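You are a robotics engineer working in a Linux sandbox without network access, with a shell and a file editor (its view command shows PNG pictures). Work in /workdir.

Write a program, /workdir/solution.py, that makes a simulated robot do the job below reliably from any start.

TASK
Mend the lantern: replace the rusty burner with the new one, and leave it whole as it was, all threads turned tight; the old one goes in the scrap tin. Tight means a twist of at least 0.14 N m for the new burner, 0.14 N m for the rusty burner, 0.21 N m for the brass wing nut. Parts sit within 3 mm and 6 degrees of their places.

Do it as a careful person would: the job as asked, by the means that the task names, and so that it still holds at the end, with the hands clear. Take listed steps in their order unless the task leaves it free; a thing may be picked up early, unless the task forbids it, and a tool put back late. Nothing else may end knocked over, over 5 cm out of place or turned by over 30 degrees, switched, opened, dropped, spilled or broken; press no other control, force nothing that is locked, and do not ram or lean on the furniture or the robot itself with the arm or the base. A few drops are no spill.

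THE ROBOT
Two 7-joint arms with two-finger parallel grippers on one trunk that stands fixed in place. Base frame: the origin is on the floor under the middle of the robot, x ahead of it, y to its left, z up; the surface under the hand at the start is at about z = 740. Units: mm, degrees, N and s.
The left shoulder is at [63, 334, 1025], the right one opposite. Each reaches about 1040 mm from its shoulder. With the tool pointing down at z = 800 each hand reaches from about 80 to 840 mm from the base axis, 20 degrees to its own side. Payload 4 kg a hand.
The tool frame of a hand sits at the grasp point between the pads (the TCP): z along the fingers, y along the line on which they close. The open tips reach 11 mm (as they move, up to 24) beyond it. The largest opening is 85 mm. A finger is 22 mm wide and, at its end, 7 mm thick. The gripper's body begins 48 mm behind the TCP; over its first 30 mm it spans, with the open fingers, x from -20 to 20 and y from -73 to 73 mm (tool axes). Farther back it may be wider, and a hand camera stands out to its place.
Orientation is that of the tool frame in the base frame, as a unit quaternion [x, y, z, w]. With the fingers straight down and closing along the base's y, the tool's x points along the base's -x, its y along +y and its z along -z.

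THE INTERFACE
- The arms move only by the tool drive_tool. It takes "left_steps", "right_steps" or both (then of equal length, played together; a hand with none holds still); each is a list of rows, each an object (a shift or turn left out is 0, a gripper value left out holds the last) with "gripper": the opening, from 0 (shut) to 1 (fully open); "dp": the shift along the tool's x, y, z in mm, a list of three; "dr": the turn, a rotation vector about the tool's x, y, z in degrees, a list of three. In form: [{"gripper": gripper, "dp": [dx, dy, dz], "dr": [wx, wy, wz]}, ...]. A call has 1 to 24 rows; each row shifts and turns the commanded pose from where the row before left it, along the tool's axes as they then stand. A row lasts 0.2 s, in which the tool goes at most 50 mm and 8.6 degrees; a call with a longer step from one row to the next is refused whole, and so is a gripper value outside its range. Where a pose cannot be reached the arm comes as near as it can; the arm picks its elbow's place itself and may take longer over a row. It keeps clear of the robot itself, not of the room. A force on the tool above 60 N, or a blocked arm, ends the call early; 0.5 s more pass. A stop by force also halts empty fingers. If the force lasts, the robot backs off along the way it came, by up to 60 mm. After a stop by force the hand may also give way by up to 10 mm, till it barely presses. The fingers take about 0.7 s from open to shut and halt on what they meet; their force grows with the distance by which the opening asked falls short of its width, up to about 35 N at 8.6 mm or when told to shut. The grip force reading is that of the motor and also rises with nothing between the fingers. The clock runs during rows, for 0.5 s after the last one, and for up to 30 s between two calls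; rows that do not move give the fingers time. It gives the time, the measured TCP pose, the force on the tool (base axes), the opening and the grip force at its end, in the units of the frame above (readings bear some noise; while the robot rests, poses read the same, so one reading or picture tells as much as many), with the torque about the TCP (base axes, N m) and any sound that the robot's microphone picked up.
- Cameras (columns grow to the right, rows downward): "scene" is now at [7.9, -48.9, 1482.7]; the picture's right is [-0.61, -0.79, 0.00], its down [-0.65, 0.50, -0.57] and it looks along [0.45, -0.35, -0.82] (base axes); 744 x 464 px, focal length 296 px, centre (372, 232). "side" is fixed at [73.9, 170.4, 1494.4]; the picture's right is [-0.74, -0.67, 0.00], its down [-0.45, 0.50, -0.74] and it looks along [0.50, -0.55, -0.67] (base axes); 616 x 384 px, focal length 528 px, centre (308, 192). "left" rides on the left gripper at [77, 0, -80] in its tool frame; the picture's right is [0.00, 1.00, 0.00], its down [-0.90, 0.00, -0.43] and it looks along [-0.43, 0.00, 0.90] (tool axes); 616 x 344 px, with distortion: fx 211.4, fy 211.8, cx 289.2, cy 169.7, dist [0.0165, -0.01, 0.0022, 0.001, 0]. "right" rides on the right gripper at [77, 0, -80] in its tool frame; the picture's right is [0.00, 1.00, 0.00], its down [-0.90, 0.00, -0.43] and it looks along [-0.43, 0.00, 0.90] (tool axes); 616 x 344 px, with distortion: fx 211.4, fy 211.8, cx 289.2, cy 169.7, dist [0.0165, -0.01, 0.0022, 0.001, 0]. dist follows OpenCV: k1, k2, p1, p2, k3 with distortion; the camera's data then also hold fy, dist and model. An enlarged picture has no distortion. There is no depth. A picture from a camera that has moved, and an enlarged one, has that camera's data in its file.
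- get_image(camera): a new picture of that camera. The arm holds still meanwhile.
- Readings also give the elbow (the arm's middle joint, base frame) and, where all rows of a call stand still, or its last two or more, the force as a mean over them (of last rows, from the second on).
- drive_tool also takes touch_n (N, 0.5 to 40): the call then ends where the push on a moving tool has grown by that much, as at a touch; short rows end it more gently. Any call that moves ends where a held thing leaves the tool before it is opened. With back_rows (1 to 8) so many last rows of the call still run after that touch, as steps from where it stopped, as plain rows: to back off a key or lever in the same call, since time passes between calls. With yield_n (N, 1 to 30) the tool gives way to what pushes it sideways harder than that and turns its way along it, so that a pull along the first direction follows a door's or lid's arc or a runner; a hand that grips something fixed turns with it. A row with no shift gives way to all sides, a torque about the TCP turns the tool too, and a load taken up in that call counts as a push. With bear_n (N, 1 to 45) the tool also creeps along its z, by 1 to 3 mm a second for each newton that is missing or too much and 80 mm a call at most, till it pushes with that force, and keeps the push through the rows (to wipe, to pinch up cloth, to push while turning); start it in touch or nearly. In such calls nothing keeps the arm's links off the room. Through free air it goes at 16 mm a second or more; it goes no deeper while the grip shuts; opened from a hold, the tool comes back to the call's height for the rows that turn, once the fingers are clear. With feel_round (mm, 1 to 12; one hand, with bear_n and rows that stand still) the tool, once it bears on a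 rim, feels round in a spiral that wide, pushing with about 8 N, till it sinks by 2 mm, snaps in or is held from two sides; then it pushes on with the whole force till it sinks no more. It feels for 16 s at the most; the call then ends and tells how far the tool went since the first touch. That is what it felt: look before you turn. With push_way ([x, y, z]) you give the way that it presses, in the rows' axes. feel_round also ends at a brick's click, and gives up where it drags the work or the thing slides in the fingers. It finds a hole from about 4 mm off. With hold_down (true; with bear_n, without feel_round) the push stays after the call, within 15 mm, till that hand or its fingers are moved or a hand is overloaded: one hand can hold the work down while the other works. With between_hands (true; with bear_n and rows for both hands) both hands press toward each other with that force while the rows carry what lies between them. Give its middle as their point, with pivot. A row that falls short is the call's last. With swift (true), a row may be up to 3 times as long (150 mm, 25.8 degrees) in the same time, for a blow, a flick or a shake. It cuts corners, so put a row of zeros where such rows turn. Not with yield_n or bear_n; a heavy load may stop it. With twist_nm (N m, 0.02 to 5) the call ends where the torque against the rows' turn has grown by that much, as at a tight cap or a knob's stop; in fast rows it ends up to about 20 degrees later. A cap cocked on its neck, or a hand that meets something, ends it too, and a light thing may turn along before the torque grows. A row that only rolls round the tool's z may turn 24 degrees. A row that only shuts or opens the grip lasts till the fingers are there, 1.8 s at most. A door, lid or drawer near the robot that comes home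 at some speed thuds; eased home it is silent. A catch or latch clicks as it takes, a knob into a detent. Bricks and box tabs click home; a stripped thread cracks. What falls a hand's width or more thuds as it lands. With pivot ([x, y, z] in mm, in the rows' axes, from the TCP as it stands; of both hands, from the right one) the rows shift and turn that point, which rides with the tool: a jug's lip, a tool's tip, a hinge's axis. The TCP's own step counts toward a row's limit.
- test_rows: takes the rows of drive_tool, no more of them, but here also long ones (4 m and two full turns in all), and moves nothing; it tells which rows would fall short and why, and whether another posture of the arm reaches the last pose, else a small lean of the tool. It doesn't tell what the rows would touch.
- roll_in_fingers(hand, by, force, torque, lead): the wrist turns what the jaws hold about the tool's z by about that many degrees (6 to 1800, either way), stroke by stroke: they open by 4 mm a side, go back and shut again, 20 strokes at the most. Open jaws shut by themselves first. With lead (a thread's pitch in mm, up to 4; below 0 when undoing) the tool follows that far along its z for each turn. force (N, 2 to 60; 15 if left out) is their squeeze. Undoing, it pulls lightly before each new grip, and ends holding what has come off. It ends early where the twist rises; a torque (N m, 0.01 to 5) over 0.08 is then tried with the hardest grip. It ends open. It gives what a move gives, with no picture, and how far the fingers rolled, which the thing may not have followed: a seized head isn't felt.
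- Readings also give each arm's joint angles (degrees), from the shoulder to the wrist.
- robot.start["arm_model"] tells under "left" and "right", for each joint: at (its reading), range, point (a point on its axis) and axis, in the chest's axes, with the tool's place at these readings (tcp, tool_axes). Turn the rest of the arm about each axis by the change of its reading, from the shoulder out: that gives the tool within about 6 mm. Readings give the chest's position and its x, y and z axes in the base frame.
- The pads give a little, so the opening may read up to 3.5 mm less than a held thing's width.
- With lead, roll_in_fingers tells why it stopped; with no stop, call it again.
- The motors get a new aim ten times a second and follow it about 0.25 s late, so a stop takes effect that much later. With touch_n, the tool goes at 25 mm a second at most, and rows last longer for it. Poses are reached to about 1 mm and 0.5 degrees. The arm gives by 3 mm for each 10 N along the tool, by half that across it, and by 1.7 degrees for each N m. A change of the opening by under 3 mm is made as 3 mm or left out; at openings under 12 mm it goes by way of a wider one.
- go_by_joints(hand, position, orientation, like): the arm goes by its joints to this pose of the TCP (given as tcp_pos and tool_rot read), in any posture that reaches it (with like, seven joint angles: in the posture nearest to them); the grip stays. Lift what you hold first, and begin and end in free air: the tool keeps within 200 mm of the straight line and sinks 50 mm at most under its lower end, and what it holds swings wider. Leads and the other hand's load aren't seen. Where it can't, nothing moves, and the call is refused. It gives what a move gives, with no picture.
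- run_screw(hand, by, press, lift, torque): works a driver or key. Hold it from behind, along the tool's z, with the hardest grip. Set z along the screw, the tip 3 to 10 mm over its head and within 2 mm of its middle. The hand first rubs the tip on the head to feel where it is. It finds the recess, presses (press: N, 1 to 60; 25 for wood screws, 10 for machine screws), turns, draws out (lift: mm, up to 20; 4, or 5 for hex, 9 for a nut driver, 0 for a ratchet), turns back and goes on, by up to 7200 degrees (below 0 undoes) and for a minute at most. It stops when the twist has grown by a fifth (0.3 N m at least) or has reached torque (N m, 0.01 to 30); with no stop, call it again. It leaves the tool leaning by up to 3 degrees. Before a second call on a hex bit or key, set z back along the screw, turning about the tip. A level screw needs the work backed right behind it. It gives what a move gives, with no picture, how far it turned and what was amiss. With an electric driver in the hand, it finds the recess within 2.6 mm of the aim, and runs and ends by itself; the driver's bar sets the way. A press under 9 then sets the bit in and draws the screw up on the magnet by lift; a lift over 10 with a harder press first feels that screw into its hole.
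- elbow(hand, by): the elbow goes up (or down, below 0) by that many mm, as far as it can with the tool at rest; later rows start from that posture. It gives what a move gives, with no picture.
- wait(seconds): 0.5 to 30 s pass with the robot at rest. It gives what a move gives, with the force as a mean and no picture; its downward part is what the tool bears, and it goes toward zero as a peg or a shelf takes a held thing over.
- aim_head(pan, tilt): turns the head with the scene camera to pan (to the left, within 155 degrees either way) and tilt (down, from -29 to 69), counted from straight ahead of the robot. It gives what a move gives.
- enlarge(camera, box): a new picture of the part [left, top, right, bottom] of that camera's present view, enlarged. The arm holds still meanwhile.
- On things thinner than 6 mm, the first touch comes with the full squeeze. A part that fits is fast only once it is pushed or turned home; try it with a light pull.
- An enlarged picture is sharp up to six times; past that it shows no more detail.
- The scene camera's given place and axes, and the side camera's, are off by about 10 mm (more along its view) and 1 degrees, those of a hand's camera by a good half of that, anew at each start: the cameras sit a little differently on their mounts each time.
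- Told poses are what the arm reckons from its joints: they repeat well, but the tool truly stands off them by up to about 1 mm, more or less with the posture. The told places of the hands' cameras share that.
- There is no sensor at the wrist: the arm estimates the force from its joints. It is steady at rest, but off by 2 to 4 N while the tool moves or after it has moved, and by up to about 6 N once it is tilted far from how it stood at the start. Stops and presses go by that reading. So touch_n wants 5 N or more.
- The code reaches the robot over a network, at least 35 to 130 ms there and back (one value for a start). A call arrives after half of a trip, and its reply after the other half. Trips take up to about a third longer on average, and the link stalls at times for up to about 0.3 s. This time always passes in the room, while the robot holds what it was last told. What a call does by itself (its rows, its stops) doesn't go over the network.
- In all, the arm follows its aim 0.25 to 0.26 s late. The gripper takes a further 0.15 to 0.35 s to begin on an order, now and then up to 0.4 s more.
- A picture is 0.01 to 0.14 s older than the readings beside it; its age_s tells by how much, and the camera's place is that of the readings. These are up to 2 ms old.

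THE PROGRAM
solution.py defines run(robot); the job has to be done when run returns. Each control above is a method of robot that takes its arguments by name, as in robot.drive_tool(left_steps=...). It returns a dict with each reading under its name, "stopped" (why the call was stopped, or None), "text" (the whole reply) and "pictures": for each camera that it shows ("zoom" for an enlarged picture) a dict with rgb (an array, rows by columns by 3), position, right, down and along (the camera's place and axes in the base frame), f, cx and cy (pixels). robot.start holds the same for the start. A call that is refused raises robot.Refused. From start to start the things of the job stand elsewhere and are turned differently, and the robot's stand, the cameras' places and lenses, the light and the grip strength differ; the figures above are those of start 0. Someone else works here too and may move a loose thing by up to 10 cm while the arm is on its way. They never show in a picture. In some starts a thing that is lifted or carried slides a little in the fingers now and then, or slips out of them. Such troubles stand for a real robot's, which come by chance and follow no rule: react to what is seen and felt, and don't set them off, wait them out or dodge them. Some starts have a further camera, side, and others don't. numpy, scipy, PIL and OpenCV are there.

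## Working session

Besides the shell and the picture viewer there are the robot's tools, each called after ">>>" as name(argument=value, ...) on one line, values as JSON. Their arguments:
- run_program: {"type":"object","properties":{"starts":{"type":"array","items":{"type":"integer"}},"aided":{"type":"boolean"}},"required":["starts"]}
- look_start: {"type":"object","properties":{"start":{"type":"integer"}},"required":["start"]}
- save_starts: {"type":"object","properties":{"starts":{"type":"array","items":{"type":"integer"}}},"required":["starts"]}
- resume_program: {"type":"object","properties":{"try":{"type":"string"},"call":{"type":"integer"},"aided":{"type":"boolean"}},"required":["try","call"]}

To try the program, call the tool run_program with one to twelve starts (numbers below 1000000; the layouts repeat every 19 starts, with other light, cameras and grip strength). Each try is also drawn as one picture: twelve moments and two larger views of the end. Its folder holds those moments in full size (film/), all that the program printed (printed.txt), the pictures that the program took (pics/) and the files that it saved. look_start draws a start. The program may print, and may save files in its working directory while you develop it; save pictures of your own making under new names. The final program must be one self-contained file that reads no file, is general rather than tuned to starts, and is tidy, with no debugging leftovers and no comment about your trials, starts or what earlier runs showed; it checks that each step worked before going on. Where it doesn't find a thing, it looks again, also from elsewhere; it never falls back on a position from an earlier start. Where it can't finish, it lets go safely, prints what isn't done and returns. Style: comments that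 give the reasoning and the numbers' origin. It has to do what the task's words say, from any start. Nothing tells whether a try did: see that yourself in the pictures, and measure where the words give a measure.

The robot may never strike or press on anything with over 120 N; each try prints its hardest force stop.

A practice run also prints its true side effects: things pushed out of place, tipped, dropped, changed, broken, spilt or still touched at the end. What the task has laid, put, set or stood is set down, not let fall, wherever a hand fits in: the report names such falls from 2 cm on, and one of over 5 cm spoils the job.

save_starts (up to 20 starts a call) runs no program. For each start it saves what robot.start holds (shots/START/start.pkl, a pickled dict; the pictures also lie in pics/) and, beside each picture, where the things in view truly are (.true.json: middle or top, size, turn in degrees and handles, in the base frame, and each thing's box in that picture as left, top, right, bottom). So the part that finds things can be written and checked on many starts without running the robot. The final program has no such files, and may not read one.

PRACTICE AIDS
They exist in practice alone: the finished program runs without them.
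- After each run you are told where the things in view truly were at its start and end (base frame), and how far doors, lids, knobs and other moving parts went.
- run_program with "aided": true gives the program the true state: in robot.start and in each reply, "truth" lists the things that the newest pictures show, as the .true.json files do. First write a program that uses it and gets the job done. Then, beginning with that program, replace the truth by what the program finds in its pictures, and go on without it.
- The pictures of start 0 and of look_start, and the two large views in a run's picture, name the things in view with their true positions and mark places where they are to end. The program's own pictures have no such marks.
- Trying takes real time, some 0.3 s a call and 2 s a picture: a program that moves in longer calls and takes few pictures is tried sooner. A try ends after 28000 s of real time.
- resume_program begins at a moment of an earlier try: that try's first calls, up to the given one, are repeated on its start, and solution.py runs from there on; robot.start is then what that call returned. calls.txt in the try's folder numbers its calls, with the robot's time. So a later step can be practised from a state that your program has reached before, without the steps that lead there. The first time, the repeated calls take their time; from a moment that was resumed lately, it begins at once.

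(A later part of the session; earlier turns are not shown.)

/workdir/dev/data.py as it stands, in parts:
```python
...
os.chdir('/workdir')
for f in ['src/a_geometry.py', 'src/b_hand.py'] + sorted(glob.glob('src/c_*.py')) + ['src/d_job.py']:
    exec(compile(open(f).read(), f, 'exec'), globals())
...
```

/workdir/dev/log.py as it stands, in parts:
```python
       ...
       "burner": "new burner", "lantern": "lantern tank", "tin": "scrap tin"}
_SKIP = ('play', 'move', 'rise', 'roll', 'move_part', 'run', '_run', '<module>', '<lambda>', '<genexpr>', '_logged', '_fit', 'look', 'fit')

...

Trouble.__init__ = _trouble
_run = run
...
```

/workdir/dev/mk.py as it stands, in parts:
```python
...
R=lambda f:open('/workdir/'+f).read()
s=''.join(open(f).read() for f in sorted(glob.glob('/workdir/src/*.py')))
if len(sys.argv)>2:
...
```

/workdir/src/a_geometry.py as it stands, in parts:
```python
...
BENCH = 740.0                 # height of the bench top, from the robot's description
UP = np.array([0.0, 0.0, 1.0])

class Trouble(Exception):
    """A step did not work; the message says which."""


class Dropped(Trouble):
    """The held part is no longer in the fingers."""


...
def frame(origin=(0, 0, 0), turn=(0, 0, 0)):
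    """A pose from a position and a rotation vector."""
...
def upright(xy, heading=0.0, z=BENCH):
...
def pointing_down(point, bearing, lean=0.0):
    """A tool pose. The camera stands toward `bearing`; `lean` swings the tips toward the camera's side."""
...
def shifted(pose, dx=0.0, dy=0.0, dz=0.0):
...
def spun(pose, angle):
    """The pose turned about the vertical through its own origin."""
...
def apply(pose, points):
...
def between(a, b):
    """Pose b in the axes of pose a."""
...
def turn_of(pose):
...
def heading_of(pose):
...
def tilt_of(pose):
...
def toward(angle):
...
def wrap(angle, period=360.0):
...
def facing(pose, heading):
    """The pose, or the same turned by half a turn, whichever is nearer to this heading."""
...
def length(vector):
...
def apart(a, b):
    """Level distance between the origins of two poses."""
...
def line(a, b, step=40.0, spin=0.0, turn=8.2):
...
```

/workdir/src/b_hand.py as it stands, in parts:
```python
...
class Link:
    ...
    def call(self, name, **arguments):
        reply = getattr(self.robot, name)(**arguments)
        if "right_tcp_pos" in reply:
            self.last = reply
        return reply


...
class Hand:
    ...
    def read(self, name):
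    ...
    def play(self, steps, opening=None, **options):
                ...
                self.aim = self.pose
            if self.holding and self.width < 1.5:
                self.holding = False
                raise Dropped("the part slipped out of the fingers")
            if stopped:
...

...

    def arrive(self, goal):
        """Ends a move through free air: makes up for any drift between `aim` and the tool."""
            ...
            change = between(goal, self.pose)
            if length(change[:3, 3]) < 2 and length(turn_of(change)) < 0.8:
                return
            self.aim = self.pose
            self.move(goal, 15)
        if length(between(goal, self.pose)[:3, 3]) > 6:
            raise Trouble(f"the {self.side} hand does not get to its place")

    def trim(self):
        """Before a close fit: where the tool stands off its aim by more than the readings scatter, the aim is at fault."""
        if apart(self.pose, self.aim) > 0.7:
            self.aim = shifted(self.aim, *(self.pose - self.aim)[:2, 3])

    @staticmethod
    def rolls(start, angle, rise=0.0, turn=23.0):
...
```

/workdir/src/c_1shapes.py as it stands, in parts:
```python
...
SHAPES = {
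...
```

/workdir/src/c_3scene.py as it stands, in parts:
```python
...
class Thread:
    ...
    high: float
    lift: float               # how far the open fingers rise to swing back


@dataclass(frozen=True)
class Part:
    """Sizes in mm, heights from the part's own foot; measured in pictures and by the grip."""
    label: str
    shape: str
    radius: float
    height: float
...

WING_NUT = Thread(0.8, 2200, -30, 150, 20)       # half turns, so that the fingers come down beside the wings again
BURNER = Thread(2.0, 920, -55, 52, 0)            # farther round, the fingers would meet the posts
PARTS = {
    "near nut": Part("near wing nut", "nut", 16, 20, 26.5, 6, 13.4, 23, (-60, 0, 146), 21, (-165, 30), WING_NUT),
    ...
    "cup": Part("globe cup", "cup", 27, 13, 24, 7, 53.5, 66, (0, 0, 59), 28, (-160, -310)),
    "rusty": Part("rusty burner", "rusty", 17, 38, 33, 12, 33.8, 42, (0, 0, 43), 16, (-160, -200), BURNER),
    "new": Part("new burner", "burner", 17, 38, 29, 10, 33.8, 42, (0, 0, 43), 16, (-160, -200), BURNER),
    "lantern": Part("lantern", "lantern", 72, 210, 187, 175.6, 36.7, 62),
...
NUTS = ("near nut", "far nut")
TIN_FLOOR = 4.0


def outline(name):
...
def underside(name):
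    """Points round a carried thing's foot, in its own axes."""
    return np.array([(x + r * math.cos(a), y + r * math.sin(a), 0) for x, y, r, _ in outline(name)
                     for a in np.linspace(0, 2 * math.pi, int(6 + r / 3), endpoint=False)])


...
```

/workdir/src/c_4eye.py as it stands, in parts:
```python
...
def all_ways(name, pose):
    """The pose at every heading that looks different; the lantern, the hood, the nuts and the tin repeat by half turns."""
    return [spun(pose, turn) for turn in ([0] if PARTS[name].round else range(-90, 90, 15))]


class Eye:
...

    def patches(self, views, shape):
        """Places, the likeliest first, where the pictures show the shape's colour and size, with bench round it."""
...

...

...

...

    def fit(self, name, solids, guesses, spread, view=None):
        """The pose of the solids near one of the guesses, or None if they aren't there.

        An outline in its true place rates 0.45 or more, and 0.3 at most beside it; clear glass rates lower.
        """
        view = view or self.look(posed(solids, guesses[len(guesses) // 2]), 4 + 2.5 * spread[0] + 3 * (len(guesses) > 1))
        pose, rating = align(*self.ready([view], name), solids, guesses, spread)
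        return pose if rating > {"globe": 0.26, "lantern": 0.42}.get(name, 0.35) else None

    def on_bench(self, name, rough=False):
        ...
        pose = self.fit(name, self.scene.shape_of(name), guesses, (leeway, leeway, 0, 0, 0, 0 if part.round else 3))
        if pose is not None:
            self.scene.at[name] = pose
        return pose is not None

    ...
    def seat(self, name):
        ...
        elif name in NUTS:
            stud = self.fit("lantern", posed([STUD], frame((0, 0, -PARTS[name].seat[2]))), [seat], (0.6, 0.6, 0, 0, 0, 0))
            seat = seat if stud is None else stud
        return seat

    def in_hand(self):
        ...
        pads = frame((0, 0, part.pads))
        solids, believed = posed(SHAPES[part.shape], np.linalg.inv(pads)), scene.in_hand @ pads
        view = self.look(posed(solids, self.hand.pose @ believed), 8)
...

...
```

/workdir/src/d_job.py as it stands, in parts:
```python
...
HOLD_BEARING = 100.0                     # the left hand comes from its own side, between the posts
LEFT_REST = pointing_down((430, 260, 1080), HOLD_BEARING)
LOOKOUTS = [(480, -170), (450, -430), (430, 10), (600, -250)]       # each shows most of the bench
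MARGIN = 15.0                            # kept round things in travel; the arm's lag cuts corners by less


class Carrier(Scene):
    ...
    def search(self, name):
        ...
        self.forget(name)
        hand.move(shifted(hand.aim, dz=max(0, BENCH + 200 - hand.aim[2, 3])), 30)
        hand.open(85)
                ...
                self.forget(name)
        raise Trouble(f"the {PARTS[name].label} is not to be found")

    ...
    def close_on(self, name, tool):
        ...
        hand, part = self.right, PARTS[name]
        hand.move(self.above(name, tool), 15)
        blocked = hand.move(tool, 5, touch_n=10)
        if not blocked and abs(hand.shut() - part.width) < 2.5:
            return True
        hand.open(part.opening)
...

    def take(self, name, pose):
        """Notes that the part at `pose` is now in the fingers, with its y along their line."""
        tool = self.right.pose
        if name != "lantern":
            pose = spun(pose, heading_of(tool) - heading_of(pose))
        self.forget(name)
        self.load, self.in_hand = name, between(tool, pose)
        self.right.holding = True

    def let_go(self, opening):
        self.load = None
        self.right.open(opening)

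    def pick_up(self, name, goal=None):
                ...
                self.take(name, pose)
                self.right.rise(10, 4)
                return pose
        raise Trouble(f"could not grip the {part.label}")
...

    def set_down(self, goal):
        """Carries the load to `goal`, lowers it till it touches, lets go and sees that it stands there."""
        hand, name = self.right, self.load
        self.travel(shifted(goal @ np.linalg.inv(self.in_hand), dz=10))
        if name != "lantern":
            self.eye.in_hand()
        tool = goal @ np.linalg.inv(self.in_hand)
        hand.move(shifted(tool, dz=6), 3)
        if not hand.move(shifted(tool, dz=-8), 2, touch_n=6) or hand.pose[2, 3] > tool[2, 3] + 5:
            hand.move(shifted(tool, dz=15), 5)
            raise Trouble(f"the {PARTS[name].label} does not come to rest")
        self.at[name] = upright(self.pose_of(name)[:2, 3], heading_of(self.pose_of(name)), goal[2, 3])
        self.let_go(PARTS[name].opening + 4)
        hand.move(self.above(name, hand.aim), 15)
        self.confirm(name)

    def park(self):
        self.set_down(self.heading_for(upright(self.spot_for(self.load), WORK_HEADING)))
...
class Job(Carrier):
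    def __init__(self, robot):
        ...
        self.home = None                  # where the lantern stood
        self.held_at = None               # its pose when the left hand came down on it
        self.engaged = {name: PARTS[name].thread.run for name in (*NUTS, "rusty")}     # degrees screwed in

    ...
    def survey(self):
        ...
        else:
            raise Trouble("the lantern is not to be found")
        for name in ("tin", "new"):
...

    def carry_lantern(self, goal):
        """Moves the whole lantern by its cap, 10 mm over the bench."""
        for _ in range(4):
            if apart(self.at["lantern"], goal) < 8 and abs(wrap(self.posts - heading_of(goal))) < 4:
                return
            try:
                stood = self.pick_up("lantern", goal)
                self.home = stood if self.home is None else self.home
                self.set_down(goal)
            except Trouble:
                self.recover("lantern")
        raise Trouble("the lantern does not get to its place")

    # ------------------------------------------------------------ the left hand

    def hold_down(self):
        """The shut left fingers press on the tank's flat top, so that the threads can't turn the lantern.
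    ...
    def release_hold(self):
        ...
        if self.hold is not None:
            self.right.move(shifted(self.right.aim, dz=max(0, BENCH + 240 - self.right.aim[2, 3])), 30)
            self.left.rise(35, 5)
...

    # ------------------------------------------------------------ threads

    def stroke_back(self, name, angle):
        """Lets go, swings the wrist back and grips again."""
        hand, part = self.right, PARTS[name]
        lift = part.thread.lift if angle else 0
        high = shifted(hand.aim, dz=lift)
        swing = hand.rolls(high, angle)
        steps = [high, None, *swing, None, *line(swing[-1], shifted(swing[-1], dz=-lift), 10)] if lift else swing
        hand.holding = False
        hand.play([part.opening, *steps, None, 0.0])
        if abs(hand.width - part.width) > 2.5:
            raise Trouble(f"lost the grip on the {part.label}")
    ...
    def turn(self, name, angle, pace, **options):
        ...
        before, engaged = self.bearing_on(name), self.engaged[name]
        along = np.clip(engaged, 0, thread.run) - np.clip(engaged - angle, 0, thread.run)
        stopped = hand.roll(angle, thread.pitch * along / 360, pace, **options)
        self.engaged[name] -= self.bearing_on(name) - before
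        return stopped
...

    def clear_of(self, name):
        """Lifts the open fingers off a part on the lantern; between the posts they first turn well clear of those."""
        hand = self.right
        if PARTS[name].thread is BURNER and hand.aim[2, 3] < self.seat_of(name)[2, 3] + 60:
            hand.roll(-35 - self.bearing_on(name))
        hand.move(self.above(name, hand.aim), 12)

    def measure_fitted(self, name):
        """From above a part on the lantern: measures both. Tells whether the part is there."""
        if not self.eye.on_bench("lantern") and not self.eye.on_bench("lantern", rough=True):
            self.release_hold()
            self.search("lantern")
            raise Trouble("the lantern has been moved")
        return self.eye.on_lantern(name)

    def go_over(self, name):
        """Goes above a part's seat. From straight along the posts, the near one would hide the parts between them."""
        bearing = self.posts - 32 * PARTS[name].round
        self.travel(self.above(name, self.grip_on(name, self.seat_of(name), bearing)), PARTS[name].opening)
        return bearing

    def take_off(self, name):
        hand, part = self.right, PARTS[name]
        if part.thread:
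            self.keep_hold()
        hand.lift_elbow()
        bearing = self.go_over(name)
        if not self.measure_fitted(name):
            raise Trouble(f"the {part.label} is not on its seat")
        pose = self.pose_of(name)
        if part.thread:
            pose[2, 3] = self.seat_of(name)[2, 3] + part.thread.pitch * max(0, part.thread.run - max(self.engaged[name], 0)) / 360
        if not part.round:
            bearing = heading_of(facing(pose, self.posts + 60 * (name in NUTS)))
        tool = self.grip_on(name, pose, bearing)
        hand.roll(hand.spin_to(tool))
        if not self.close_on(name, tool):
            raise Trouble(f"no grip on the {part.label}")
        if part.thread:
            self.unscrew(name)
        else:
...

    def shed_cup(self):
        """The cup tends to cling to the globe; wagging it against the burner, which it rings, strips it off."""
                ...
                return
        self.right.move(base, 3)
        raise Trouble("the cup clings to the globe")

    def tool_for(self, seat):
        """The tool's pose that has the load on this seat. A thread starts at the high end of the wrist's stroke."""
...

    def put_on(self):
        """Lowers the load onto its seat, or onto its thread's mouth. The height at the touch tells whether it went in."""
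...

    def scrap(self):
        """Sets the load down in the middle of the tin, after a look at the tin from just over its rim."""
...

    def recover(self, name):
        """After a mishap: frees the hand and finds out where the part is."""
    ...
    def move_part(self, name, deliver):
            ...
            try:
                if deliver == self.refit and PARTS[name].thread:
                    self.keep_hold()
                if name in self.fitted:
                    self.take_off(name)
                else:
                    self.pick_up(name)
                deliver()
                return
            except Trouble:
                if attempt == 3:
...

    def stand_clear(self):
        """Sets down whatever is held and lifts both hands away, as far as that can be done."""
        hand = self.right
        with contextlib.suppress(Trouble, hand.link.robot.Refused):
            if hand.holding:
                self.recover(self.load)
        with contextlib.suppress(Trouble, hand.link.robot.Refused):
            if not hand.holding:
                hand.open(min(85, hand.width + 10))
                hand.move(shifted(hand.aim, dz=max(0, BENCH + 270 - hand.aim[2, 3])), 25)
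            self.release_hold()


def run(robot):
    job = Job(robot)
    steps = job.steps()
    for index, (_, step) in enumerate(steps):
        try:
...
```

View /workdir/tmp/o.png

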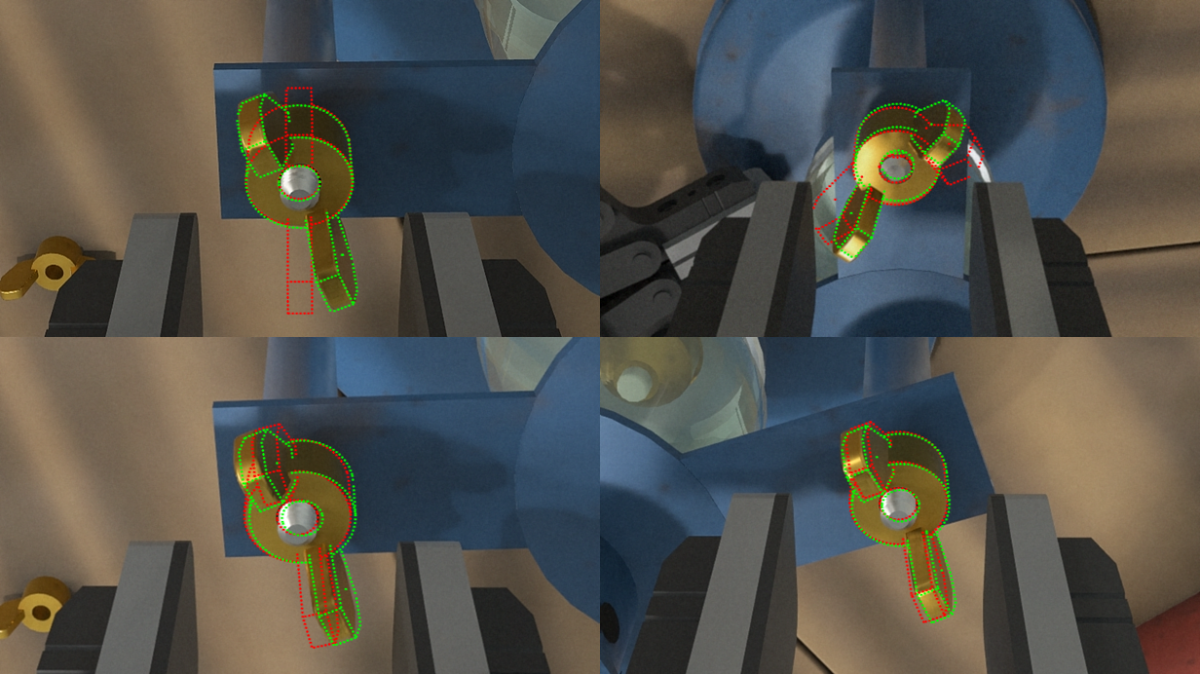

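```bash
cd /workdir; cp -r src src_old2; python - <<'E'
import re
def sub(f, a, b, n=1):
    s=open(f).read()
    assert s.count(a)>=1, (f,a)
    assert n==0 or s.count(a)==n, (f,a,s.count(a))
    open(f,'w').write(s.replace(a,b))
H,S,E,J='src/b_hand.py','src/c_3scene.py','src/c_4eye.py','src/d_job.py'
# ---- hand
sub(H,'''            if self.holding and self.width < 1.5:
''','''            if self.holding and (self.width < 1.5 or "left the tool" in str(stopped)):
''')
sub(H,'''            if length(change[:3, 3]) < 2 and length(turn_of(change)) < 0.8:
                return
            self.aim = self.pose
            self.move(goal, 15)
        if length(between(goal, self.pose)[:3, 3]) > 6:
            raise Trouble(f"the {self.side} hand does not get to its place")

    def trim(self):
        """Before a close fit: where the tool stands off its aim by more than the readings scatter, the aim is at fault."""
        if apart(self.pose, self.aim) > 0.7:
            self.aim = shifted(self.aim, *(self.pose - self.aim)[:2, 3])
''','''            if length(change[:3, 3]) < 2 and length(turn_of(change)) < 0.8:
                break
            self.aim = self.pose
            self.move(goal, 15)
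        if length(between(goal, self.pose)[:3, 3]) > 6:
            raise Trouble(f"the {self.side} hand does not get to its place")
        self.trim()

    def trim(self):
        """In free air: draws `aim` to the tool. Poses scatter by about 1 mm, so less than that counts by half."""
        off = (self.pose - self.aim)[:2, 3]
        self.aim = shifted(self.aim, *(off if length(off) > 1 else off / 2))
''')
# ---- scene
sub(S,'''    lift: float               # how far the open fingers rise to swing back
''','''    lift: float               # how far the open fingers rise to swing back

    def level(self, engaged):
        """How far over the seat the hand works at so many degrees screwed in.

        On a burner it stays at the mouth's height: any lower, its camera would sweep into the studs.
        """
        return self.pitch / 360 * (self.run - np.clip(engaged, 0, self.run) * (self.lift > 0))
''')
sub(S,'''    lift: float               # how far the open fingers rise to swing back
''','''    lift: float               # how far the open fingers rise to swing back
    hold: float               # the left hand presses on the tank this far from its middle meanwhile
''')
sub(S,'''WING_NUT = Thread(0.8, 2200, -30, 150, 20)       # half turns, so that the fingers come down beside the wings again
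BURNER = Thread(2.0, 920, -55, 52, 0)            # farther round, the fingers would meet the posts
''','''WING_NUT = Thread(0.8, 2200, -30, 150, 20, 42)   # half turns, so that the fingers come down beside the wings again
BURNER = Thread(2.0, 920, -55, 52, 0, 47)        # farther round, the fingers would meet the posts
''')
sub(S,'''"rusty", 17, 38, 33, 12, 33.8''','''"rusty", 17, 38, 28.5, 10, 33.8''')
sub(S,'''"burner", 17, 38, 29, 10, 33.8''','''"burner", 17, 38, 28.5, 10, 33.8''')
sub(S,'''TIN_FLOOR = 4.0
''','''TIN_FLOOR = 4.0
SLIDE = 12.0                  # how far a part can slide down between the pads and still be held
''')
sub(S,'''    """Points round a carried thing's foot, in its own axes."""
    return np.array([(x + r * math.cos(a), y + r * math.sin(a), 0) for x, y, r, _ in outline(name)
''','''    """Points round a carried thing's foot, in its own axes, with some room for it to slide."""
    return np.array([(x + r * math.cos(a), y + r * math.sin(a), -SLIDE / 2) for x, y, r, _ in outline(name)
''')
# ---- eye
sub(E,'''    return [spun(pose, turn) for turn in ([0] if PARTS[name].round else range(-90, 90, 15))]
''','''    return [spun(pose, turn) for turn in ([0] if PARTS[name].round else range(-90, 90, 6 if name in NUTS else 15))]
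''')
sub(E,'''        return pose if rating > {"globe": 0.26, "lantern": 0.42}.get(name, 0.35) else None
''','''        return pose if rating > (least or {"globe": 0.26, "cup": 0.31, "lantern": 0.42}.get(name, 0.35)) else None
''')
sub(E,'''    def fit(self, name, solids, guesses, spread, view=None):''','''    def fit(self, name, solids, guesses, spread, view=None, least=None):''')
sub(E,'''        An outline in its true place rates 0.45 or more, and 0.3 at most beside it; clear glass rates lower.
''','''        An outline in its true place rates 0.45 or more, and 0.3 at most beside it; glass and bright steel rate lower.
''')
sub(E,'''            stud = self.fit("lantern", posed([STUD], frame((0, 0, -PARTS[name].seat[2]))), [seat], (0.6, 0.6, 0, 0, 0, 0))
''','''            stud = posed([STUD], frame((0, 0, -PARTS[name].seat[2])))
            stud = self.fit("lantern", stud, [seat], (0.6, 0.6, 0, 0, 0, 0), least=0.31)
''')
s=open(E).read()
a=s.index("        solids, believed = posed(SHAPES[part.shape], np.linalg.inv(pads))"); b=s.index("        if pose is not None:\n            scene.in_hand")
s=s[:a]+'''        solids, believed = posed(SHAPES[part.shape], np.linalg.inv(pads)), self.hand.pose @ scene.in_hand @ pads
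        view = self.look(posed(solids, believed) + posed(solids, shifted(believed, dz=-SLIDE)), 7)
        guesses = [shifted(view.tool @ scene.in_hand @ pads, dz=-slide) @ frame((0, y, 0))
                   for slide in (0, SLIDE / 2, SLIDE) for y in (0, -0.7, 0.7)]
        turns = {"globe": (1.5, 2, 0), "hood": (4, 1.5, 1), "nut": (0, 0.3, 8)}.get(part.shape, (0.3, 0.3, 0))
        pose = self.fit(name, solids, guesses, (0.8, 0.4, 2.5, *turns), view)
'''+s[b:]
open(E,'w').write(s)
E
sed -n '/def in_hand/,/return pose is not None/p' src/c_4eye.py
```

```text
    def in_hand(self):
        """Measures the held part, which can slide between the pads and swing about them. Tells whether it is seen."""
        scene, name = self.scene, self.scene.load
        part = PARTS[name]
        pads = frame((0, 0, part.pads))
        solids, believed = posed(SHAPES[part.shape], np.linalg.inv(pads)), self.hand.pose @ scene.in_hand @ pads
        view = self.look(posed(solids, believed) + posed(solids, shifted(believed, dz=-SLIDE)), 7)
        guesses = [shifted(view.tool @ scene.in_hand @ pads, dz=-slide) @ frame((0, y, 0))
                   for slide in (0, SLIDE / 2, SLIDE) for y in (0, -0.7, 0.7)]
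        turns = {"globe": (1.5, 2, 0), "hood": (4, 1.5, 1), "nut": (0, 0.3, 8)}.get(part.shape, (0.3, 0.3, 0))
        pose = self.fit(name, solids, guesses, (0.8, 0.4, 2.5, *turns), view)
        if pose is not None:
            scene.in_hand = between(view.tool, pose) @ np.linalg.inv(pads)
        return pose is not None
```

```bash
cd /workdir; python - <<'E'
def sub(f, a, b, n=1):
    s=open(f).read()
    assert s.count(a)>=1, (f,a)
    assert n==0 or s.count(a)==n, (f,a,s.count(a))
    open(f,'w').write(s.replace(a,b))
def cut(f,a,b,new):
    s=open(f).read()
    i=s.index(a); j=s.index(b,i)
    open(f,'w').write(s[:i]+new+s[j:])
H,S,E,J='src/b_hand.py','src/c_3scene.py','src/c_4eye.py','src/d_job.py'
sub(S,'38, 28.5, 10','38, 28, 10',2)
sub(J,'''        hand.move(self.above(name, tool), 15)
        blocked = hand.move(tool, 5, touch_n=10)
''','''        hand.move(self.above(name, tool), 15)
        hand.trim()
        blocked = hand.play(line(self.above(name, tool), tool, 5), touch_n=10)
''')
cut(J,'    def take(self','    def let_go','''    def take(self, name, pose):
        """Notes that the part at `pose` is now in the fingers, which have drawn it to their middle."""
        tool = self.right.pose
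        if name != "lantern":             # its y is counted along the fingers' line
            pose = spun(pose, heading_of(tool) - heading_of(pose))
        self.forget(name)
        self.load, self.in_hand = name, between(tool, pose)
        self.in_hand[1, 3] -= apply(self.in_hand, (0, 0, PARTS[name].pads))[1]
        self.right.holding = True

''')
sub(J,'''        part = PARTS[name]
        for _ in range(6):
            bearing, lean''','''        part = PARTS[name]
        self.right.lift_elbow()
        for _ in range(6):
            bearing, lean''')
sub(J,'''                self.right.rise(10, 4)
''','''                self.right.rise(FLOAT, 5)
''')
sub(J,'''MARGIN = 15.0                            # kept round things in travel; the arm's lag cuts corners by less
''','''MARGIN = 15.0                            # kept round things in travel; the arm's lag cuts corners by less
FLOAT = SLIDE + 4                        # a load is carried this far over the bench
''')
cut(J,'    def set_down(self','    def park','''    def set_down(self, goal):
        """Carries the load to `goal`, lowers it till it touches, lets go and sees that it stands there."""
        hand, name = self.right, self.load
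        self.travel(shifted(goal @ np.linalg.inv(self.in_hand), dz=FLOAT))
        doubt = 5 if name != "lantern" and self.eye.in_hand() else FLOAT
        tool = goal @ np.linalg.inv(self.in_hand)
        hand.move(shifted(tool, dz=doubt + 1), 3)
        if not hand.move(shifted(tool, dz=-8), 2, touch_n=6) or hand.pose[2, 3] > tool[2, 3] + doubt:
            hand.move(shifted(tool, dz=FLOAT + 5), 5)
            self.eye.shun(goal[:2, 3])
            raise Trouble(f"the {PARTS[name].label} does not come to rest")
        self.at[name] = upright(self.pose_of(name)[:2, 3], heading_of(self.pose_of(name)), goal[2, 3])
        self.let_go(PARTS[name].opening + 4)
        hand.move(self.above(name, hand.aim), 15)
        self.confirm(name)

''')
sub(E,'''    def patches(self''','''    def shun(self, point):
        """Marks a place where something unseen was in the way."""
        self.clear = np.minimum(self.clear, np.linalg.norm(MAP[..., :2] - point, axis=2))

    def patches(self''')
sub(J,'''        self.held_at = None               # its pose when the left hand came down on it
''','')
sub(J,'"""Moves the whole lantern by its cap, 10 mm over the bench."""','"""Moves the whole lantern by its cap, just over the bench."""')
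cut(J,'    def hold_down(self','    # ------------------------------------------------------------ threads','''    def press_pose(self, radius):
        """The shut left fingers on the tank's top, which is flat enough up to 50 mm from its middle.

        They lean in at 30 degrees with the camera underneath, which leaves the room between the posts to the
        right hand.
        """
        tip = np.append(self.at["lantern"][:2, 3] + radius * toward(HOLD_BEARING), BENCH + np.interp(radius, [20, 50], [41.5, 37.5]))
        return pointing_down(tip, HOLD_BEARING, -60) @ np.linalg.inv(LEFT_TIP)

    def hold_down(self, radius):
        """Presses on the tank, so that the threads can't turn the lantern. The right hand's camera is over it."""
        hand = self.left
        if self.hold is None:
            outside = shifted(self.press_pose(radius), *(80 * toward(HOLD_BEARING)), 70)
            hand.move(shifted(outside, dz=110), opening=0)
            hand.lift_elbow()
            hand.move(outside, 25)
            hand.arrive(outside)
            self.hold = hand.pose
        else:
            self.ease_off()
        self.measure_lantern()
        press = self.press_pose(radius)
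        hand.move(shifted(press, dz=9), 20)
        touched = hand.move(shifted(press, dz=-8), 2, touch_n=6)
        self.hold = hand.pose
        if not touched or abs(hand.pose[2, 3] - press[2, 3]) > 6:
            self.release_hold()
            raise Trouble("the left hand does not find the tank's top")
        how = dict(bear_n=32, hold_down=True, push_way=(-UP @ press[:3, :3]).round(3).tolist())
        idle = np.array(hand.read("wrist_force"))
        hand.play([None] * 5, **how)
        for _ in range(2):                # the arm gives unevenly and would shove the tank sideways: ease that off
            drag = (hand.read("wrist_force") - idle)[:2]
            if length(drag) > 4:
                hand.play([shifted(hand.aim, *(0.35 * drag)), None, None], **how)

    def ease_off(self):
        """The press has taken the commanded pose 20 mm or so below the tool: up till it is gone, and a little more."""
        hand = self.left
        for _ in range(8):
            if hand.read("wrist_force")[2] < 7:
                break
            hand.rise(7, 4)
        hand.rise(5, 5)
        hand.aim = hand.pose

    def release_hold(self):
        hand = self.left
        if self.hold is not None:
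            self.right.move(shifted(self.right.aim, dz=max(0, BENCH + 240 - self.right.aim[2, 3])), 30)
            self.ease_off()
            hand.move(shifted(hand.aim, *(100 * toward(HOLD_BEARING)), 100), 20)
            hand.move(LEFT_REST)
            hand.lift_elbow()
            self.hold = None

    def keep_hold(self, thread):
        """Holds the lantern down, anew if the push has faded or the tips aren't where this thread wants them."""
        radius = apart(self.left.pose @ LEFT_TIP, self.at["lantern"])
        if self.hold is None or self.left.read("wrist_force")[2] < 18 or abs(radius - thread.hold) > 2.5:
            self.hold_down(thread.hold)
            self.measure_lantern()

''')
sub(J,'''LEFT_REST = ''','''LEFT_TIP = frame((11, 0, 24))            # the corner of its shut fingers that presses, in its own axes
LEFT_REST = ''')
sub(J,'''        """Lets go, swings the wrist back and grips again."""
        hand, part = self.right, PARTS[name]
        lift = part.thread.lift if angle else 0
        high = shifted(hand.aim, dz=lift)
''','''        """Lets go, swings the wrist back and grips again, nearer to where the part has drawn the hand."""
        hand, part = self.right, PARTS[name]
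        lift = part.thread.lift if angle else 0
        high = shifted(hand.aim, *(hand.pose - hand.aim)[:2, 3] / 2, lift)
''')
sub(J,'''        swing = hand.rolls(high, angle)
        steps = [high, None, *swing, None, *line(swing[-1], shifted(swing[-1], dz=-lift), 10)] if lift else swing
        hand.holding = False
        hand.play([part.opening, *steps, None, 0.0])
''','''        swing = hand.rolls(high, angle)
        steps = [None, *swing, None, *line(swing[-1], shifted(swing[-1], dz=-lift), 10)] if lift else swing
        hand.holding = False
        hand.play([part.opening, high, *steps, None, 0.0])
''')
sub(J,'''        along = np.clip(engaged, 0, thread.run) - np.clip(engaged - angle, 0, thread.run)
        stopped = hand.roll(angle, thread.pitch * along / 360, pace, **options)
''','''        stopped = hand.roll(angle, thread.level(engaged - angle) - thread.level(engaged), pace, **options)
''')
cut(J,'    def clear_of(self','    def shed_cup','''    def clear_of(self, name):
        """Lifts the open fingers off a part on the lantern; between the posts they first turn well clear of those."""
        hand = self.right
        if PARTS[name].thread is BURNER and hand.aim[2, 3] < self.seat_of(name)[2, 3] + 60:
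            hand.roll(-35 - self.bearing_on(name))
        hand.move(self.above(name, hand.aim), 12)

    def measure_lantern(self):
        if not self.eye.on_bench("lantern") and not self.eye.on_bench("lantern", rough=True):
            self.release_hold()
            self.search("lantern")
            raise Trouble("the lantern has been moved")

    def go_over(self, name):
        """Goes above a part's seat and measures the lantern. From along the posts, the near one would hide the middle."""
        self.right.lift_elbow()
        self.travel(self.above(name, self.grip_on(name, self.seat_of(name), self.posts - 32 * PARTS[name].round)), PARTS[name].opening)
        self.measure_lantern()
        if PARTS[name].thread:
            self.keep_hold(PARTS[name].thread)

    def take_off(self, name):
        hand, part = self.right, PARTS[name]
        self.go_over(name)
        if not self.eye.on_lantern(name):
            raise Trouble(f"the {part.label} is not on its seat")
        pose, bearing = self.pose_of(name), heading_of(hand.aim)
        if part.thread:
            pose[2, 3] = self.seat_of(name)[2, 3] + part.thread.level(self.engaged[name])
        if not part.round:
            bearing = heading_of(facing(pose, self.posts + 60 * (name in NUTS)))
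        tool = self.grip_on(name, pose, bearing)
        if abs(hand.spin_to(tool)) > 8:
            hand.roll(hand.spin_to(tool))
        if not self.close_on(name, tool):
            raise Trouble(f"no grip on the {part.label}")
        if part.thread:
            self.unscrew(name)
        else:
            self.take(name, pose)
            if name == "globe":
                self.shed_cup()
            hand.move(shifted(tool, dz=part.hover + 6), 4)

''')
cut(J,'    def put_on(self','    def scrap','''    def held_true(self):
        """Whether the load sits in the fingers as a straight grip leaves it. Only so does it go between the posts."""
        part = PARTS[self.load]
        return 180 - tilt_of(self.in_hand) < (3 if part.thread else 7) and abs(self.in_hand[2, 3] - part.grip) < 4 \\
            and abs(self.right.width - part.width) < 2.5

    def put_on(self):
        """Lowers the load onto its seat, or onto its thread's mouth. The height at the touch tells whether it went in."""
        hand, name = self.right, self.load
        part = PARTS[name]
        mouth = part.thread.level(0) if part.thread else 0
        if not self.held_true():
            raise Trouble(f"the {part.label} is held askew")
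        self.travel(shifted(self.tool_for(self.seat_of(name)), dz=part.hover + 10))
        for attempt in range(3):
            if not (self.eye.in_hand() and self.held_true()):
                raise Trouble(f"the {part.label} has shifted in the fingers")
            tool = self.tool_for(self.eye.seat(name))
            hand.move(shifted(tool, dz=part.hover), 3)
            hand.trim()
            hand.play(line(shifted(tool, dz=part.hover), shifted(tool, dz=mouth - 5), 2), touch_n=6)
            if hand.pose[2, 3] - tool[2, 3] - mouth > 2.3 and (attempt or name in NUTS):
                hand.play([None] * 3, bear_n=8, feel_round=3)
            if abs(hand.pose[2, 3] - tool[2, 3] - mouth) < 2.3:
                return
            hand.move(shifted(hand.aim, dz=tool[2, 3] + part.hover + 10 - hand.aim[2, 3]), 4)
        raise Trouble(f"the {part.label} does not go on")

    def refit(self):
        name = self.load
        part = PARTS[name]
        self.put_on()
        if part.thread:
            self.screw_home(name)
        else:
            self.fitted[name] = frame(part.seat)
            self.let_go(part.opening)
        self.clear_of(name)
        self.measure_lantern()
        if not self.eye.on_lantern(name) or length(self.fitted[name][:3, 3] - part.seat) > 2.5:
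            raise Trouble(f"the {part.label} does not sit in its place")

''')
sub(J,'''            self.go_over(name)
            if self.measure_fitted(name):
                return
''','''            self.go_over(name)
            if self.eye.on_lantern(name):
                return
''')
sub(J,'''                if deliver == self.refit and PARTS[name].thread:
                    self.keep_hold()
                if name in self.fitted:
                    self.take_off(name)
                else:
                    self.pick_up(name)
''','''                if name in self.fitted:
                    self.take_off(name)
                else:
                    if deliver == self.refit and PARTS[name].thread:
                        self.go_over(name)
                    self.pick_up(name)
''')
cut(J,'    def stand_clear(self','def run(robot)','''    def stand_clear(self):
        """Sets down whatever is held and lifts both hands away, as far as that can be done."""
        hand = self.right
        failing = contextlib.suppress(Trouble, hand.link.robot.Refused)
        with failing:
            if hand.holding:
                self.recover(self.load)
        with failing:
            if hand.holding:              # no better place was found: straight down till it touches
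                hand.rise(BENCH - 8 - self.pose_of(self.load)[2, 3], 4, touch_n=6)
        with failing:
            hand.open(min(85, hand.width + 10))
            hand.rise(max(0, BENCH + 270 - hand.aim[2, 3]), 25)
            self.release_hold()


''')
s=open(J).read()
s=s.replace("self.right.move(shifted(self.right.aim, dz=max(0, BENCH + 240 - self.right.aim[2, 3])), 30)","self.right.rise_to(BENCH + 240)")
s=s.replace("hand.move(shifted(hand.aim, dz=max(0, BENCH + 200 - hand.aim[2, 3])), 30)","hand.rise_to(BENCH + 200)")
s=s.replace("hand.rise(max(0, BENCH + 270 - hand.aim[2, 3]), 25)","hand.rise_to(BENCH + 270)")
open(J,'w').write(s)
sub(H,'''    def arrive(self''','''    def rise_to(self, height):
        if self.aim[2, 3] < height:
            self.rise(height - self.aim[2, 3], 25)

    def arrive(self''')
E
grep -n "measure_fitted\|withdraw_left\|held_at" src/*.py; python dev/mk.py real
```

```text
(no output)
```

```bash
cd /workdir; cat > dev/ed.py <<'E'
def sub(f, a, b, n=1):
    s=open(f).read()
    assert s.count(a)>=1, (f,a)
    assert n==0 or s.count(a)==n, (f,a,s.count(a))
    open(f,'w').write(s.replace(a,b))
def cut(f,a,b,new):
    s=open(f).read()
    i=s.index(a); j=s.index(b,i) if b else len(s)
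    open(f,'w').write(s[:i]+new+s[j:])
G,H,P,F,S,E,J=['/workdir/src/'+x for x in ('a_geometry.py','b_hand.py','c_1shapes.py','c_2fit.py','c_3scene.py','c_4eye.py','d_job.py')]
E
python - <<'E'
import sys; sys.path.insert(0,'dev')
from ed import *
sub(G,'''class Trouble(Exception):
    """A step did not work; the message says which."""


class Dropped(Trouble):
    """The held part is no longer in the fingers."""
''','''class Stuck(Exception):
    """The job can't go on; the message says why."""


class Trouble(Stuck):
    """A step did not work, but may at another try."""
''')
sub(H,'raise Dropped(','raise Trouble(')
sub(H,'''        reply = getattr(self.robot, name)(**arguments)
''','''        try:
            reply = getattr(self.robot, name)(**arguments)
        except self.robot.Refused as refusal:
            raise Trouble(f"{name} was refused ({refusal})") from refusal
''')
sub(J,'raise Trouble(f"the {PARTS[name].label} is not to be found")','raise Stuck(f"the {PARTS[name].label} is not to be found")')
sub(J,'raise Trouble("the lantern is not to be found")','raise Stuck("the lantern is not to be found")')
cut(J,'    def carry_lantern(self','    # ------------------------------------------------------------ the left hand','''    def carry_lantern(self, goal):
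        """Moves the whole lantern by its cap, just over the bench."""
        def there():
            return apart(self.at["lantern"], goal) < 8 and abs(wrap(self.posts - heading_of(goal))) < 4

        if not there():
            stood = self.pick_up("lantern", goal)
            self.home = stood if self.home is None else self.home
            self.set_down(goal)
        if not there():
            raise Trouble("the lantern does not get to its place")

''')
cut(J,'    def recover(self',None,'''    def put_down(self):
        if self.load == "lantern":
            self.set_down(upright(self.pose_of("lantern")[:2, 3], heading_of(self.pose_of("lantern"))))
        else:
            self.park()

    def recover(self, name):
        """After a mishap: frees the hand and finds out where the part is."""
        hand, part = self.right, PARTS[name]
        if hand.holding:
            self.put_down()
        elif self.load == "lantern":      # it was only just over the bench
            self.at[name] = upright(self.pose_of(name)[:2, 3], heading_of(self.pose_of(name)))
        elif self.load and apart(hand.pose, self.seat_of(name)) < 70:       # it may have fallen onto its seat
            self.fitted[name], self.engaged[name] = frame(part.seat), 0.0
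        self.let_go(max(part.opening, hand.width))
        self.clear_of(name)
        if name in self.fitted:
            self.go_over(name)
            if not self.eye.on_lantern(name):
                self.search(name)
        elif name not in self.at:
            self.search(name)

    def persist(self, name, step):
        """Does a step with a part. After a mishap it starts over from where the part then is."""
        for attempt in range(TRIES):
            try:
                if attempt:
                    self.recover(name)
                return step()
            except Trouble:
                if attempt == TRIES - 1:
                    raise

    def move_part(self, name, deliver):
        if name in self.fitted:
            self.take_off(name)
        else:
            if deliver == self.refit and PARTS[name].thread:
                self.go_over(name)
            self.pick_up(name)
        deliver()

    def draw_near(self):
        self.carry_lantern(upright(self.work, WORK_HEADING))

    def put_back(self):
        self.release_hold()
        if self.home is not None:
            self.carry_lantern(self.home)

    def steps(self):
        """The new burner is parked first: that clears the place of work and brings it within easy reach."""
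        def each(names, wording, deliver):
            return [(wording.format(PARTS[name].label), name, functools.partial(self.move_part, name, deliver))
                    for name in names]

        return [*each(["new"], "put the {} ready", self.park),
                ("draw the lantern near", "lantern", self.draw_near),
                *each([*NUTS, "hood", "globe", "cup"], "take the {} off", self.park),
                *each(["rusty"], "put the {} in the scrap tin", self.scrap),
                *each(["new", "cup", "globe", "hood", *NUTS], "fit the {}", self.refit),
                ("put the lantern back", "lantern", self.put_back)]

    def stand_clear(self):
        """Sets down whatever is held and lifts both hands away, as far as that can be done."""
        hand = self.right
        with contextlib.suppress(Stuck):
            if hand.holding:
                self.put_down()
        with contextlib.suppress(Stuck):
            if hand.holding:              # no better place was found: straight down till it touches
                hand.rise(BENCH - 8 - self.pose_of(self.load)[2, 3], 4, touch_n=6)
        with contextlib.suppress(Stuck):
            hand.open(min(85, hand.width + 10))
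            hand.rise_to(BENCH + 270)
            self.release_hold()


def run(robot):
    job = Job(robot)
    to_do = job.steps()
    try:
        job.survey()
        while to_do:
            job.persist(*to_do[0][1:])
            to_do.pop(0)
        print("The lantern is whole again with the new burner in it, and the rusty one is in the scrap tin.")
    except Stuck as cause:
        print(f"Stopped: {cause}. Not done: {'; '.join(step[0] for step in to_do)}.")
    job.stand_clear()
''')
sub(J,'''FLOAT = SLIDE + 4 ''','''TRIES = 6                                # for each step of the job
FLOAT = SLIDE + 4 ''')
E
sed -i 's/^Trouble.__init__ = _trouble/Stuck.__init__ = _trouble/; s/_SKIP = (/_SKIP = ("persist", "_trouble", /' dev/log.py
python dev/mk.py real; python tmp/t_survey.py 2>&1 | tail -5
```

```text
034_start11 lantern [-4.   1.3] -0.4 | cal True [0.4 0.1] 0.1 | dm [ 0.17 -0.21  0.45] [-0.14 -0.09  0.1 ] | tin [ 1.6 -0.5] -0.1 | new [ 0. -6.] 0.0 | cup z799 [0.46 0.28] 4.2s
034_start17 lantern [-4.   2.4] 0.8 | cal True [-0.5  0.1] 0.2 | dm [-0.05 -0.21 -0.03] [-0.13  0.08  0.11] | tin [-0.2 -0.3] 0.3 | new [ 3. -1.] 0.0 | cup z799 [0.51 0.33] 4.6s
034_start21 lantern [-4.8  0.8] -0.6 | cal True [ 0.2 -0.2] -0.3 | dm [-0.13  0.12  0.44] [0.05 0.   0.03] | tin [-1.4 -0.6] -0.7 | new [-1. -7.] -0.0 | cup z799 [0.48 0.31] 4.0s
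/034_start3 lantern [-11.9   5.5] 1.9 | cal True [ 0.2 -0.7] -0.4 | dm [0.6  0.07 0.52] [ 0.03 -0.12  0.23] | tin [-1.1 -0.3] -0.1 | new [-4. -6.] -0.0 | cup z799 [0.49 0.31] 3.9s
/034_start6 lantern [-1.2 -2.4] 2.5 | cal True [ 0.  -0.1] 0.4 | dm [ 0.08 -0.29 -0.1 ] [-0.13  0.02 -0.11] | tin [0.5 0.6] 0.1 | new [-5.  5.] 0.0 | cup z799 [0.45 0.32] 4.1s
```

```bash
cd /workdir; python - <<'E'
import sys; sys.path.insert(0,'dev')
from ed import *
sub(J,'''        if PARTS[name].thread is BURNER and hand.aim[2, 3] < self.seat_of(name)[2, 3] + 60:
''','''        if PARTS[name].thread is BURNER and length(between(self.seat_of(name), hand.aim)[:3, 3]) < 60:
''')
sub(J,'''        self.right.move(base, 3)
        raise Trouble("the cup clings''','''        self.right.move(base, 3)
        self.fitted["globe"] = frame(PARTS["globe"].seat)
        self.let_go(PARTS["globe"].opening)
        raise Trouble("the cup clings''')
E
python dev/mk.py real
```

```text
(no output)
```

>>> run_program(starts=[1,2,8,9], aided=true)

```text
start 1: the program ran to its end; ended at 1042 s after 492 calls; force stops 0; side effects: none; picture: runs/038_start1/film.png
truly, at the start (base frame, mm): lantern tank middle [627.0, -209.0, 820.0], turned -107.0 degrees; globe cup middle [627.0, -209.0, 805.0], turned -107.0 degrees; glass globe middle [627.0, -209.0, 842.0], turned -107.0 degrees; lantern hood middle [627.0, -209.0, 913.0], turned -107.0 degrees; new burner middle [419.0, 104.0, 759.0], turned 17.0 degrees; brass wing nut middle [645.0, -151.0, 896.0], turned -107.0 degrees; brass wing nut middle [609.0, -266.0, 896.0], turned -107.0 degrees; rusty burner middle [627.0, -209.0, 802.0], turned -107.0 degrees; scrap tin top [575.0, -400.0, 744.0], turned -90.0 degrees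; scrap tin middle [575.0, -400.0, 757.0], turned -90.0 degrees; fork bracket middle [510.0, 342.0, 802.0], turned -90.0 degrees; fork bracket middle [585.0, 342.0, 802.0], turned -90.0 degrees
truly, at the end (base frame, mm): lantern tank middle [629.0, -209.0, 820.0], turned -107.0 degrees; globe cup middle [629.0, -208.0, 805.0], turned -84.0 degrees; glass globe middle [628.0, -208.0, 842.0], turned -106.0 degrees; lantern hood middle [628.0, -209.0, 913.0], turned -107.0 degrees; new burner middle [629.0, -209.0, 802.0], turned -124.0 degrees; brass wing nut middle [646.0, -151.0, 896.0], turned -5.0 degrees; brass wing nut middle [612.0, -266.0, 896.0], turned 13.0 degrees; rusty burner middle [576.0, -399.0, 763.0], turned -26.0 degrees; scrap tin top [575.0, -400.0, 744.0], turned -90.0 degrees; fork bracket middle [510.0, 342.0, 802.0], turned -90.0 degrees; scrap tin middle [575.0, -400.0, 757.0], turned -90.0 degrees; lantern leaflet middle [873.0, -359.0, 873.0], turned -87.0 degrees; fork bracket middle [585.0, 342.0, 802.0], turned -90.0 degrees
! 300 the globe cup does not sit in its place
The lantern is whole again with the new burner in it, and the rusty one is in the scrap tin.

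start 2: the program ran to its end; ended at 1288 s after 570 calls; force stops 0; side effects: none; picture: runs/038_start2/film.png
truly, at the start (base frame, mm): lantern tank middle [585.0, -230.0, 820.0], turned -75.0 degrees; globe cup middle [585.0, -230.0, 805.0], turned -75.0 degrees; glass globe middle [585.0, -230.0, 842.0], turned -75.0 degrees; lantern hood middle [585.0, -230.0, 913.0], turned -75.0 degrees; new burner middle [554.0, 34.0, 759.0], turned 68.0 degrees; brass wing nut middle [570.0, -172.0, 896.0], turned -75.0 degrees; brass wing nut middle [600.0, -288.0, 896.0], turned -75.0 degrees; rusty burner middle [585.0, -230.0, 802.0], turned -75.0 degrees; scrap tin top [575.0, -450.0, 744.0], turned -90.0 degrees; scrap tin middle [575.0, -450.0, 757.0], turned -90.0 degrees
truly, at the end (base frame, mm): lantern tank middle [585.0, -230.0, 820.0], turned -75.0 degrees; globe cup middle [584.0, -230.0, 805.0], turned -75.0 degrees; glass globe middle [585.0, -231.0, 842.0], turned -63.0 degrees; lantern hood middle [585.0, -230.0, 913.0], turned -75.0 degrees; new burner middle [585.0, -230.0, 802.0], turned -122.0 degrees; brass wing nut middle [570.0, -172.0, 896.0], turned 37.0 degrees; brass wing nut middle [600.0, -288.0, 896.0], turned 5.0 degrees; rusty burner middle [575.0, -450.0, 763.0], turned 153.0 degrees; scrap tin top [575.0, -450.0, 744.0], turned -90.0 degrees; fork bracket middle [510.0, 292.0, 802.0], turned -90.0 degrees; scrap tin middle [575.0, -450.0, 757.0], turned -90.0 degrees; fork bracket middle [585.0, 292.0, 802.0], turned -90.0 degrees; lantern leaflet middle [817.0, -559.0, 873.0], turned -95.0 degrees
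! 311 the globe has shifted in the fingers
! 327 the globe is held askew
! 471 lost the grip on the far wing nut
The lantern is whole again with the new burner in it, and the rusty one is in the scrap tin.

start 8: the program ran to its end; ended at 1017 s after 461 calls; force stops 0; side effects: none; picture: runs/038_start8/film.png
truly, at the start (base frame, mm): lantern tank middle [516.0, -273.0, 820.0], turned -72.0 degrees; globe cup middle [516.0, -273.0, 805.0], turned -72.0 degrees; glass globe middle [516.0, -273.0, 842.0], turned -72.0 degrees; lantern hood middle [516.0, -273.0, 913.0], turned -72.0 degrees; new burner middle [676.0, -110.0, 759.0], turned 75.0 degrees; brass wing nut middle [497.0, -216.0, 896.0], turned -72.0 degrees; brass wing nut middle [535.0, -330.0, 896.0], turned -72.0 degrees; rusty burner middle [516.0, -273.0, 802.0], turned -72.0 degrees; scrap tin top [625.0, -450.0, 744.0], turned -90.0 degrees
truly, at the end (base frame, mm): lantern tank middle [516.0, -273.0, 820.0], turned -72.0 degrees; globe cup middle [515.0, -274.0, 805.0], turned -71.0 degrees; glass globe middle [515.0, -273.0, 842.0], turned -70.0 degrees; lantern hood middle [516.0, -273.0, 913.0], turned -72.0 degrees; new burner middle [516.0, -273.0, 802.0], turned -110.0 degrees; brass wing nut middle [497.0, -216.0, 896.0], turned 29.0 degrees; brass wing nut middle [534.0, -330.0, 896.0], turned 34.0 degrees; rusty burner middle [625.0, -450.0, 763.0], turned 153.0 degrees; scrap tin top [625.0, -450.0, 744.0], turned -90.0 degrees; fork bracket middle [560.0, 292.0, 802.0], turned -90.0 degrees; scrap tin middle [625.0, -450.0, 757.0], turned -90.0 degrees; fork bracket middle [635.0, 292.0, 802.0], turned -90.0 degrees
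The lantern is whole again with the new burner in it, and the rusty one is in the scrap tin.

start 9: the program ran to its end; ended at 835 s after 431 calls; force stops 0; side effects: none; picture: runs/038_start9/film.png
truly, at the start (base frame, mm): lantern tank middle [641.0, -157.0, 820.0], turned -130.0 degrees; globe cup middle [641.0, -157.0, 805.0], turned -130.0 degrees; glass globe middle [641.0, -157.0, 842.0], turned -130.0 degrees; lantern hood middle [641.0, -157.0, 913.0], turned -130.0 degrees; new burner middle [500.0, 49.0, 759.0], turned -82.0 degrees; brass wing nut middle [680.0, -111.0, 896.0], turned -130.0 degrees; brass wing nut middle [602.0, -202.0, 896.0], turned -130.0 degrees; rusty burner middle [641.0, -157.0, 802.0], turned -130.0 degrees; scrap tin top [575.0, -400.0, 744.0], turned -90.0 degrees; scrap tin middle [575.0, -400.0, 757.0], turned -90.0 degrees; fork bracket middle [510.0, 342.0, 802.0], turned -90.0 degrees; fork bracket middle [585.0, 342.0, 802.0], turned -90.0 degrees
truly, at the end (base frame, mm): lantern tank middle [540.0, -146.0, 820.0], turned 161.0 degrees; globe cup middle [540.0, -146.0, 805.0], turned 162.0 degrees; glass globe middle [540.0, -145.0, 842.0], turned 162.0 degrees; lantern hood middle [541.0, -146.0, 913.0], turned 161.0 degrees; new burner middle [540.0, -146.0, 802.0], turned 147.0 degrees; brass wing nut middle [369.0, -220.0, 750.0], turned 164.0 degrees; brass wing nut middle [452.0, -102.0, 750.0], turned 26.0 degrees; rusty burner middle [575.0, -400.0, 763.0], turned -27.0 degrees; scrap tin top [575.0, -400.0, 744.0], turned -90.0 degrees; fork bracket middle [510.0, 342.0, 802.0], turned -90.0 degrees; fork bracket middle [585.0, 342.0, 802.0], turned -90.0 degrees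; scrap tin middle [575.0, -400.0, 757.0], turned -90.0 degrees
! 354 the part slipped out of the fingers
! 422 the near wing nut is not to be found
Stopped: the near wing nut is not to be found. Not done: fit the near wing nut; fit the far wing nut; put the lantern back.
```

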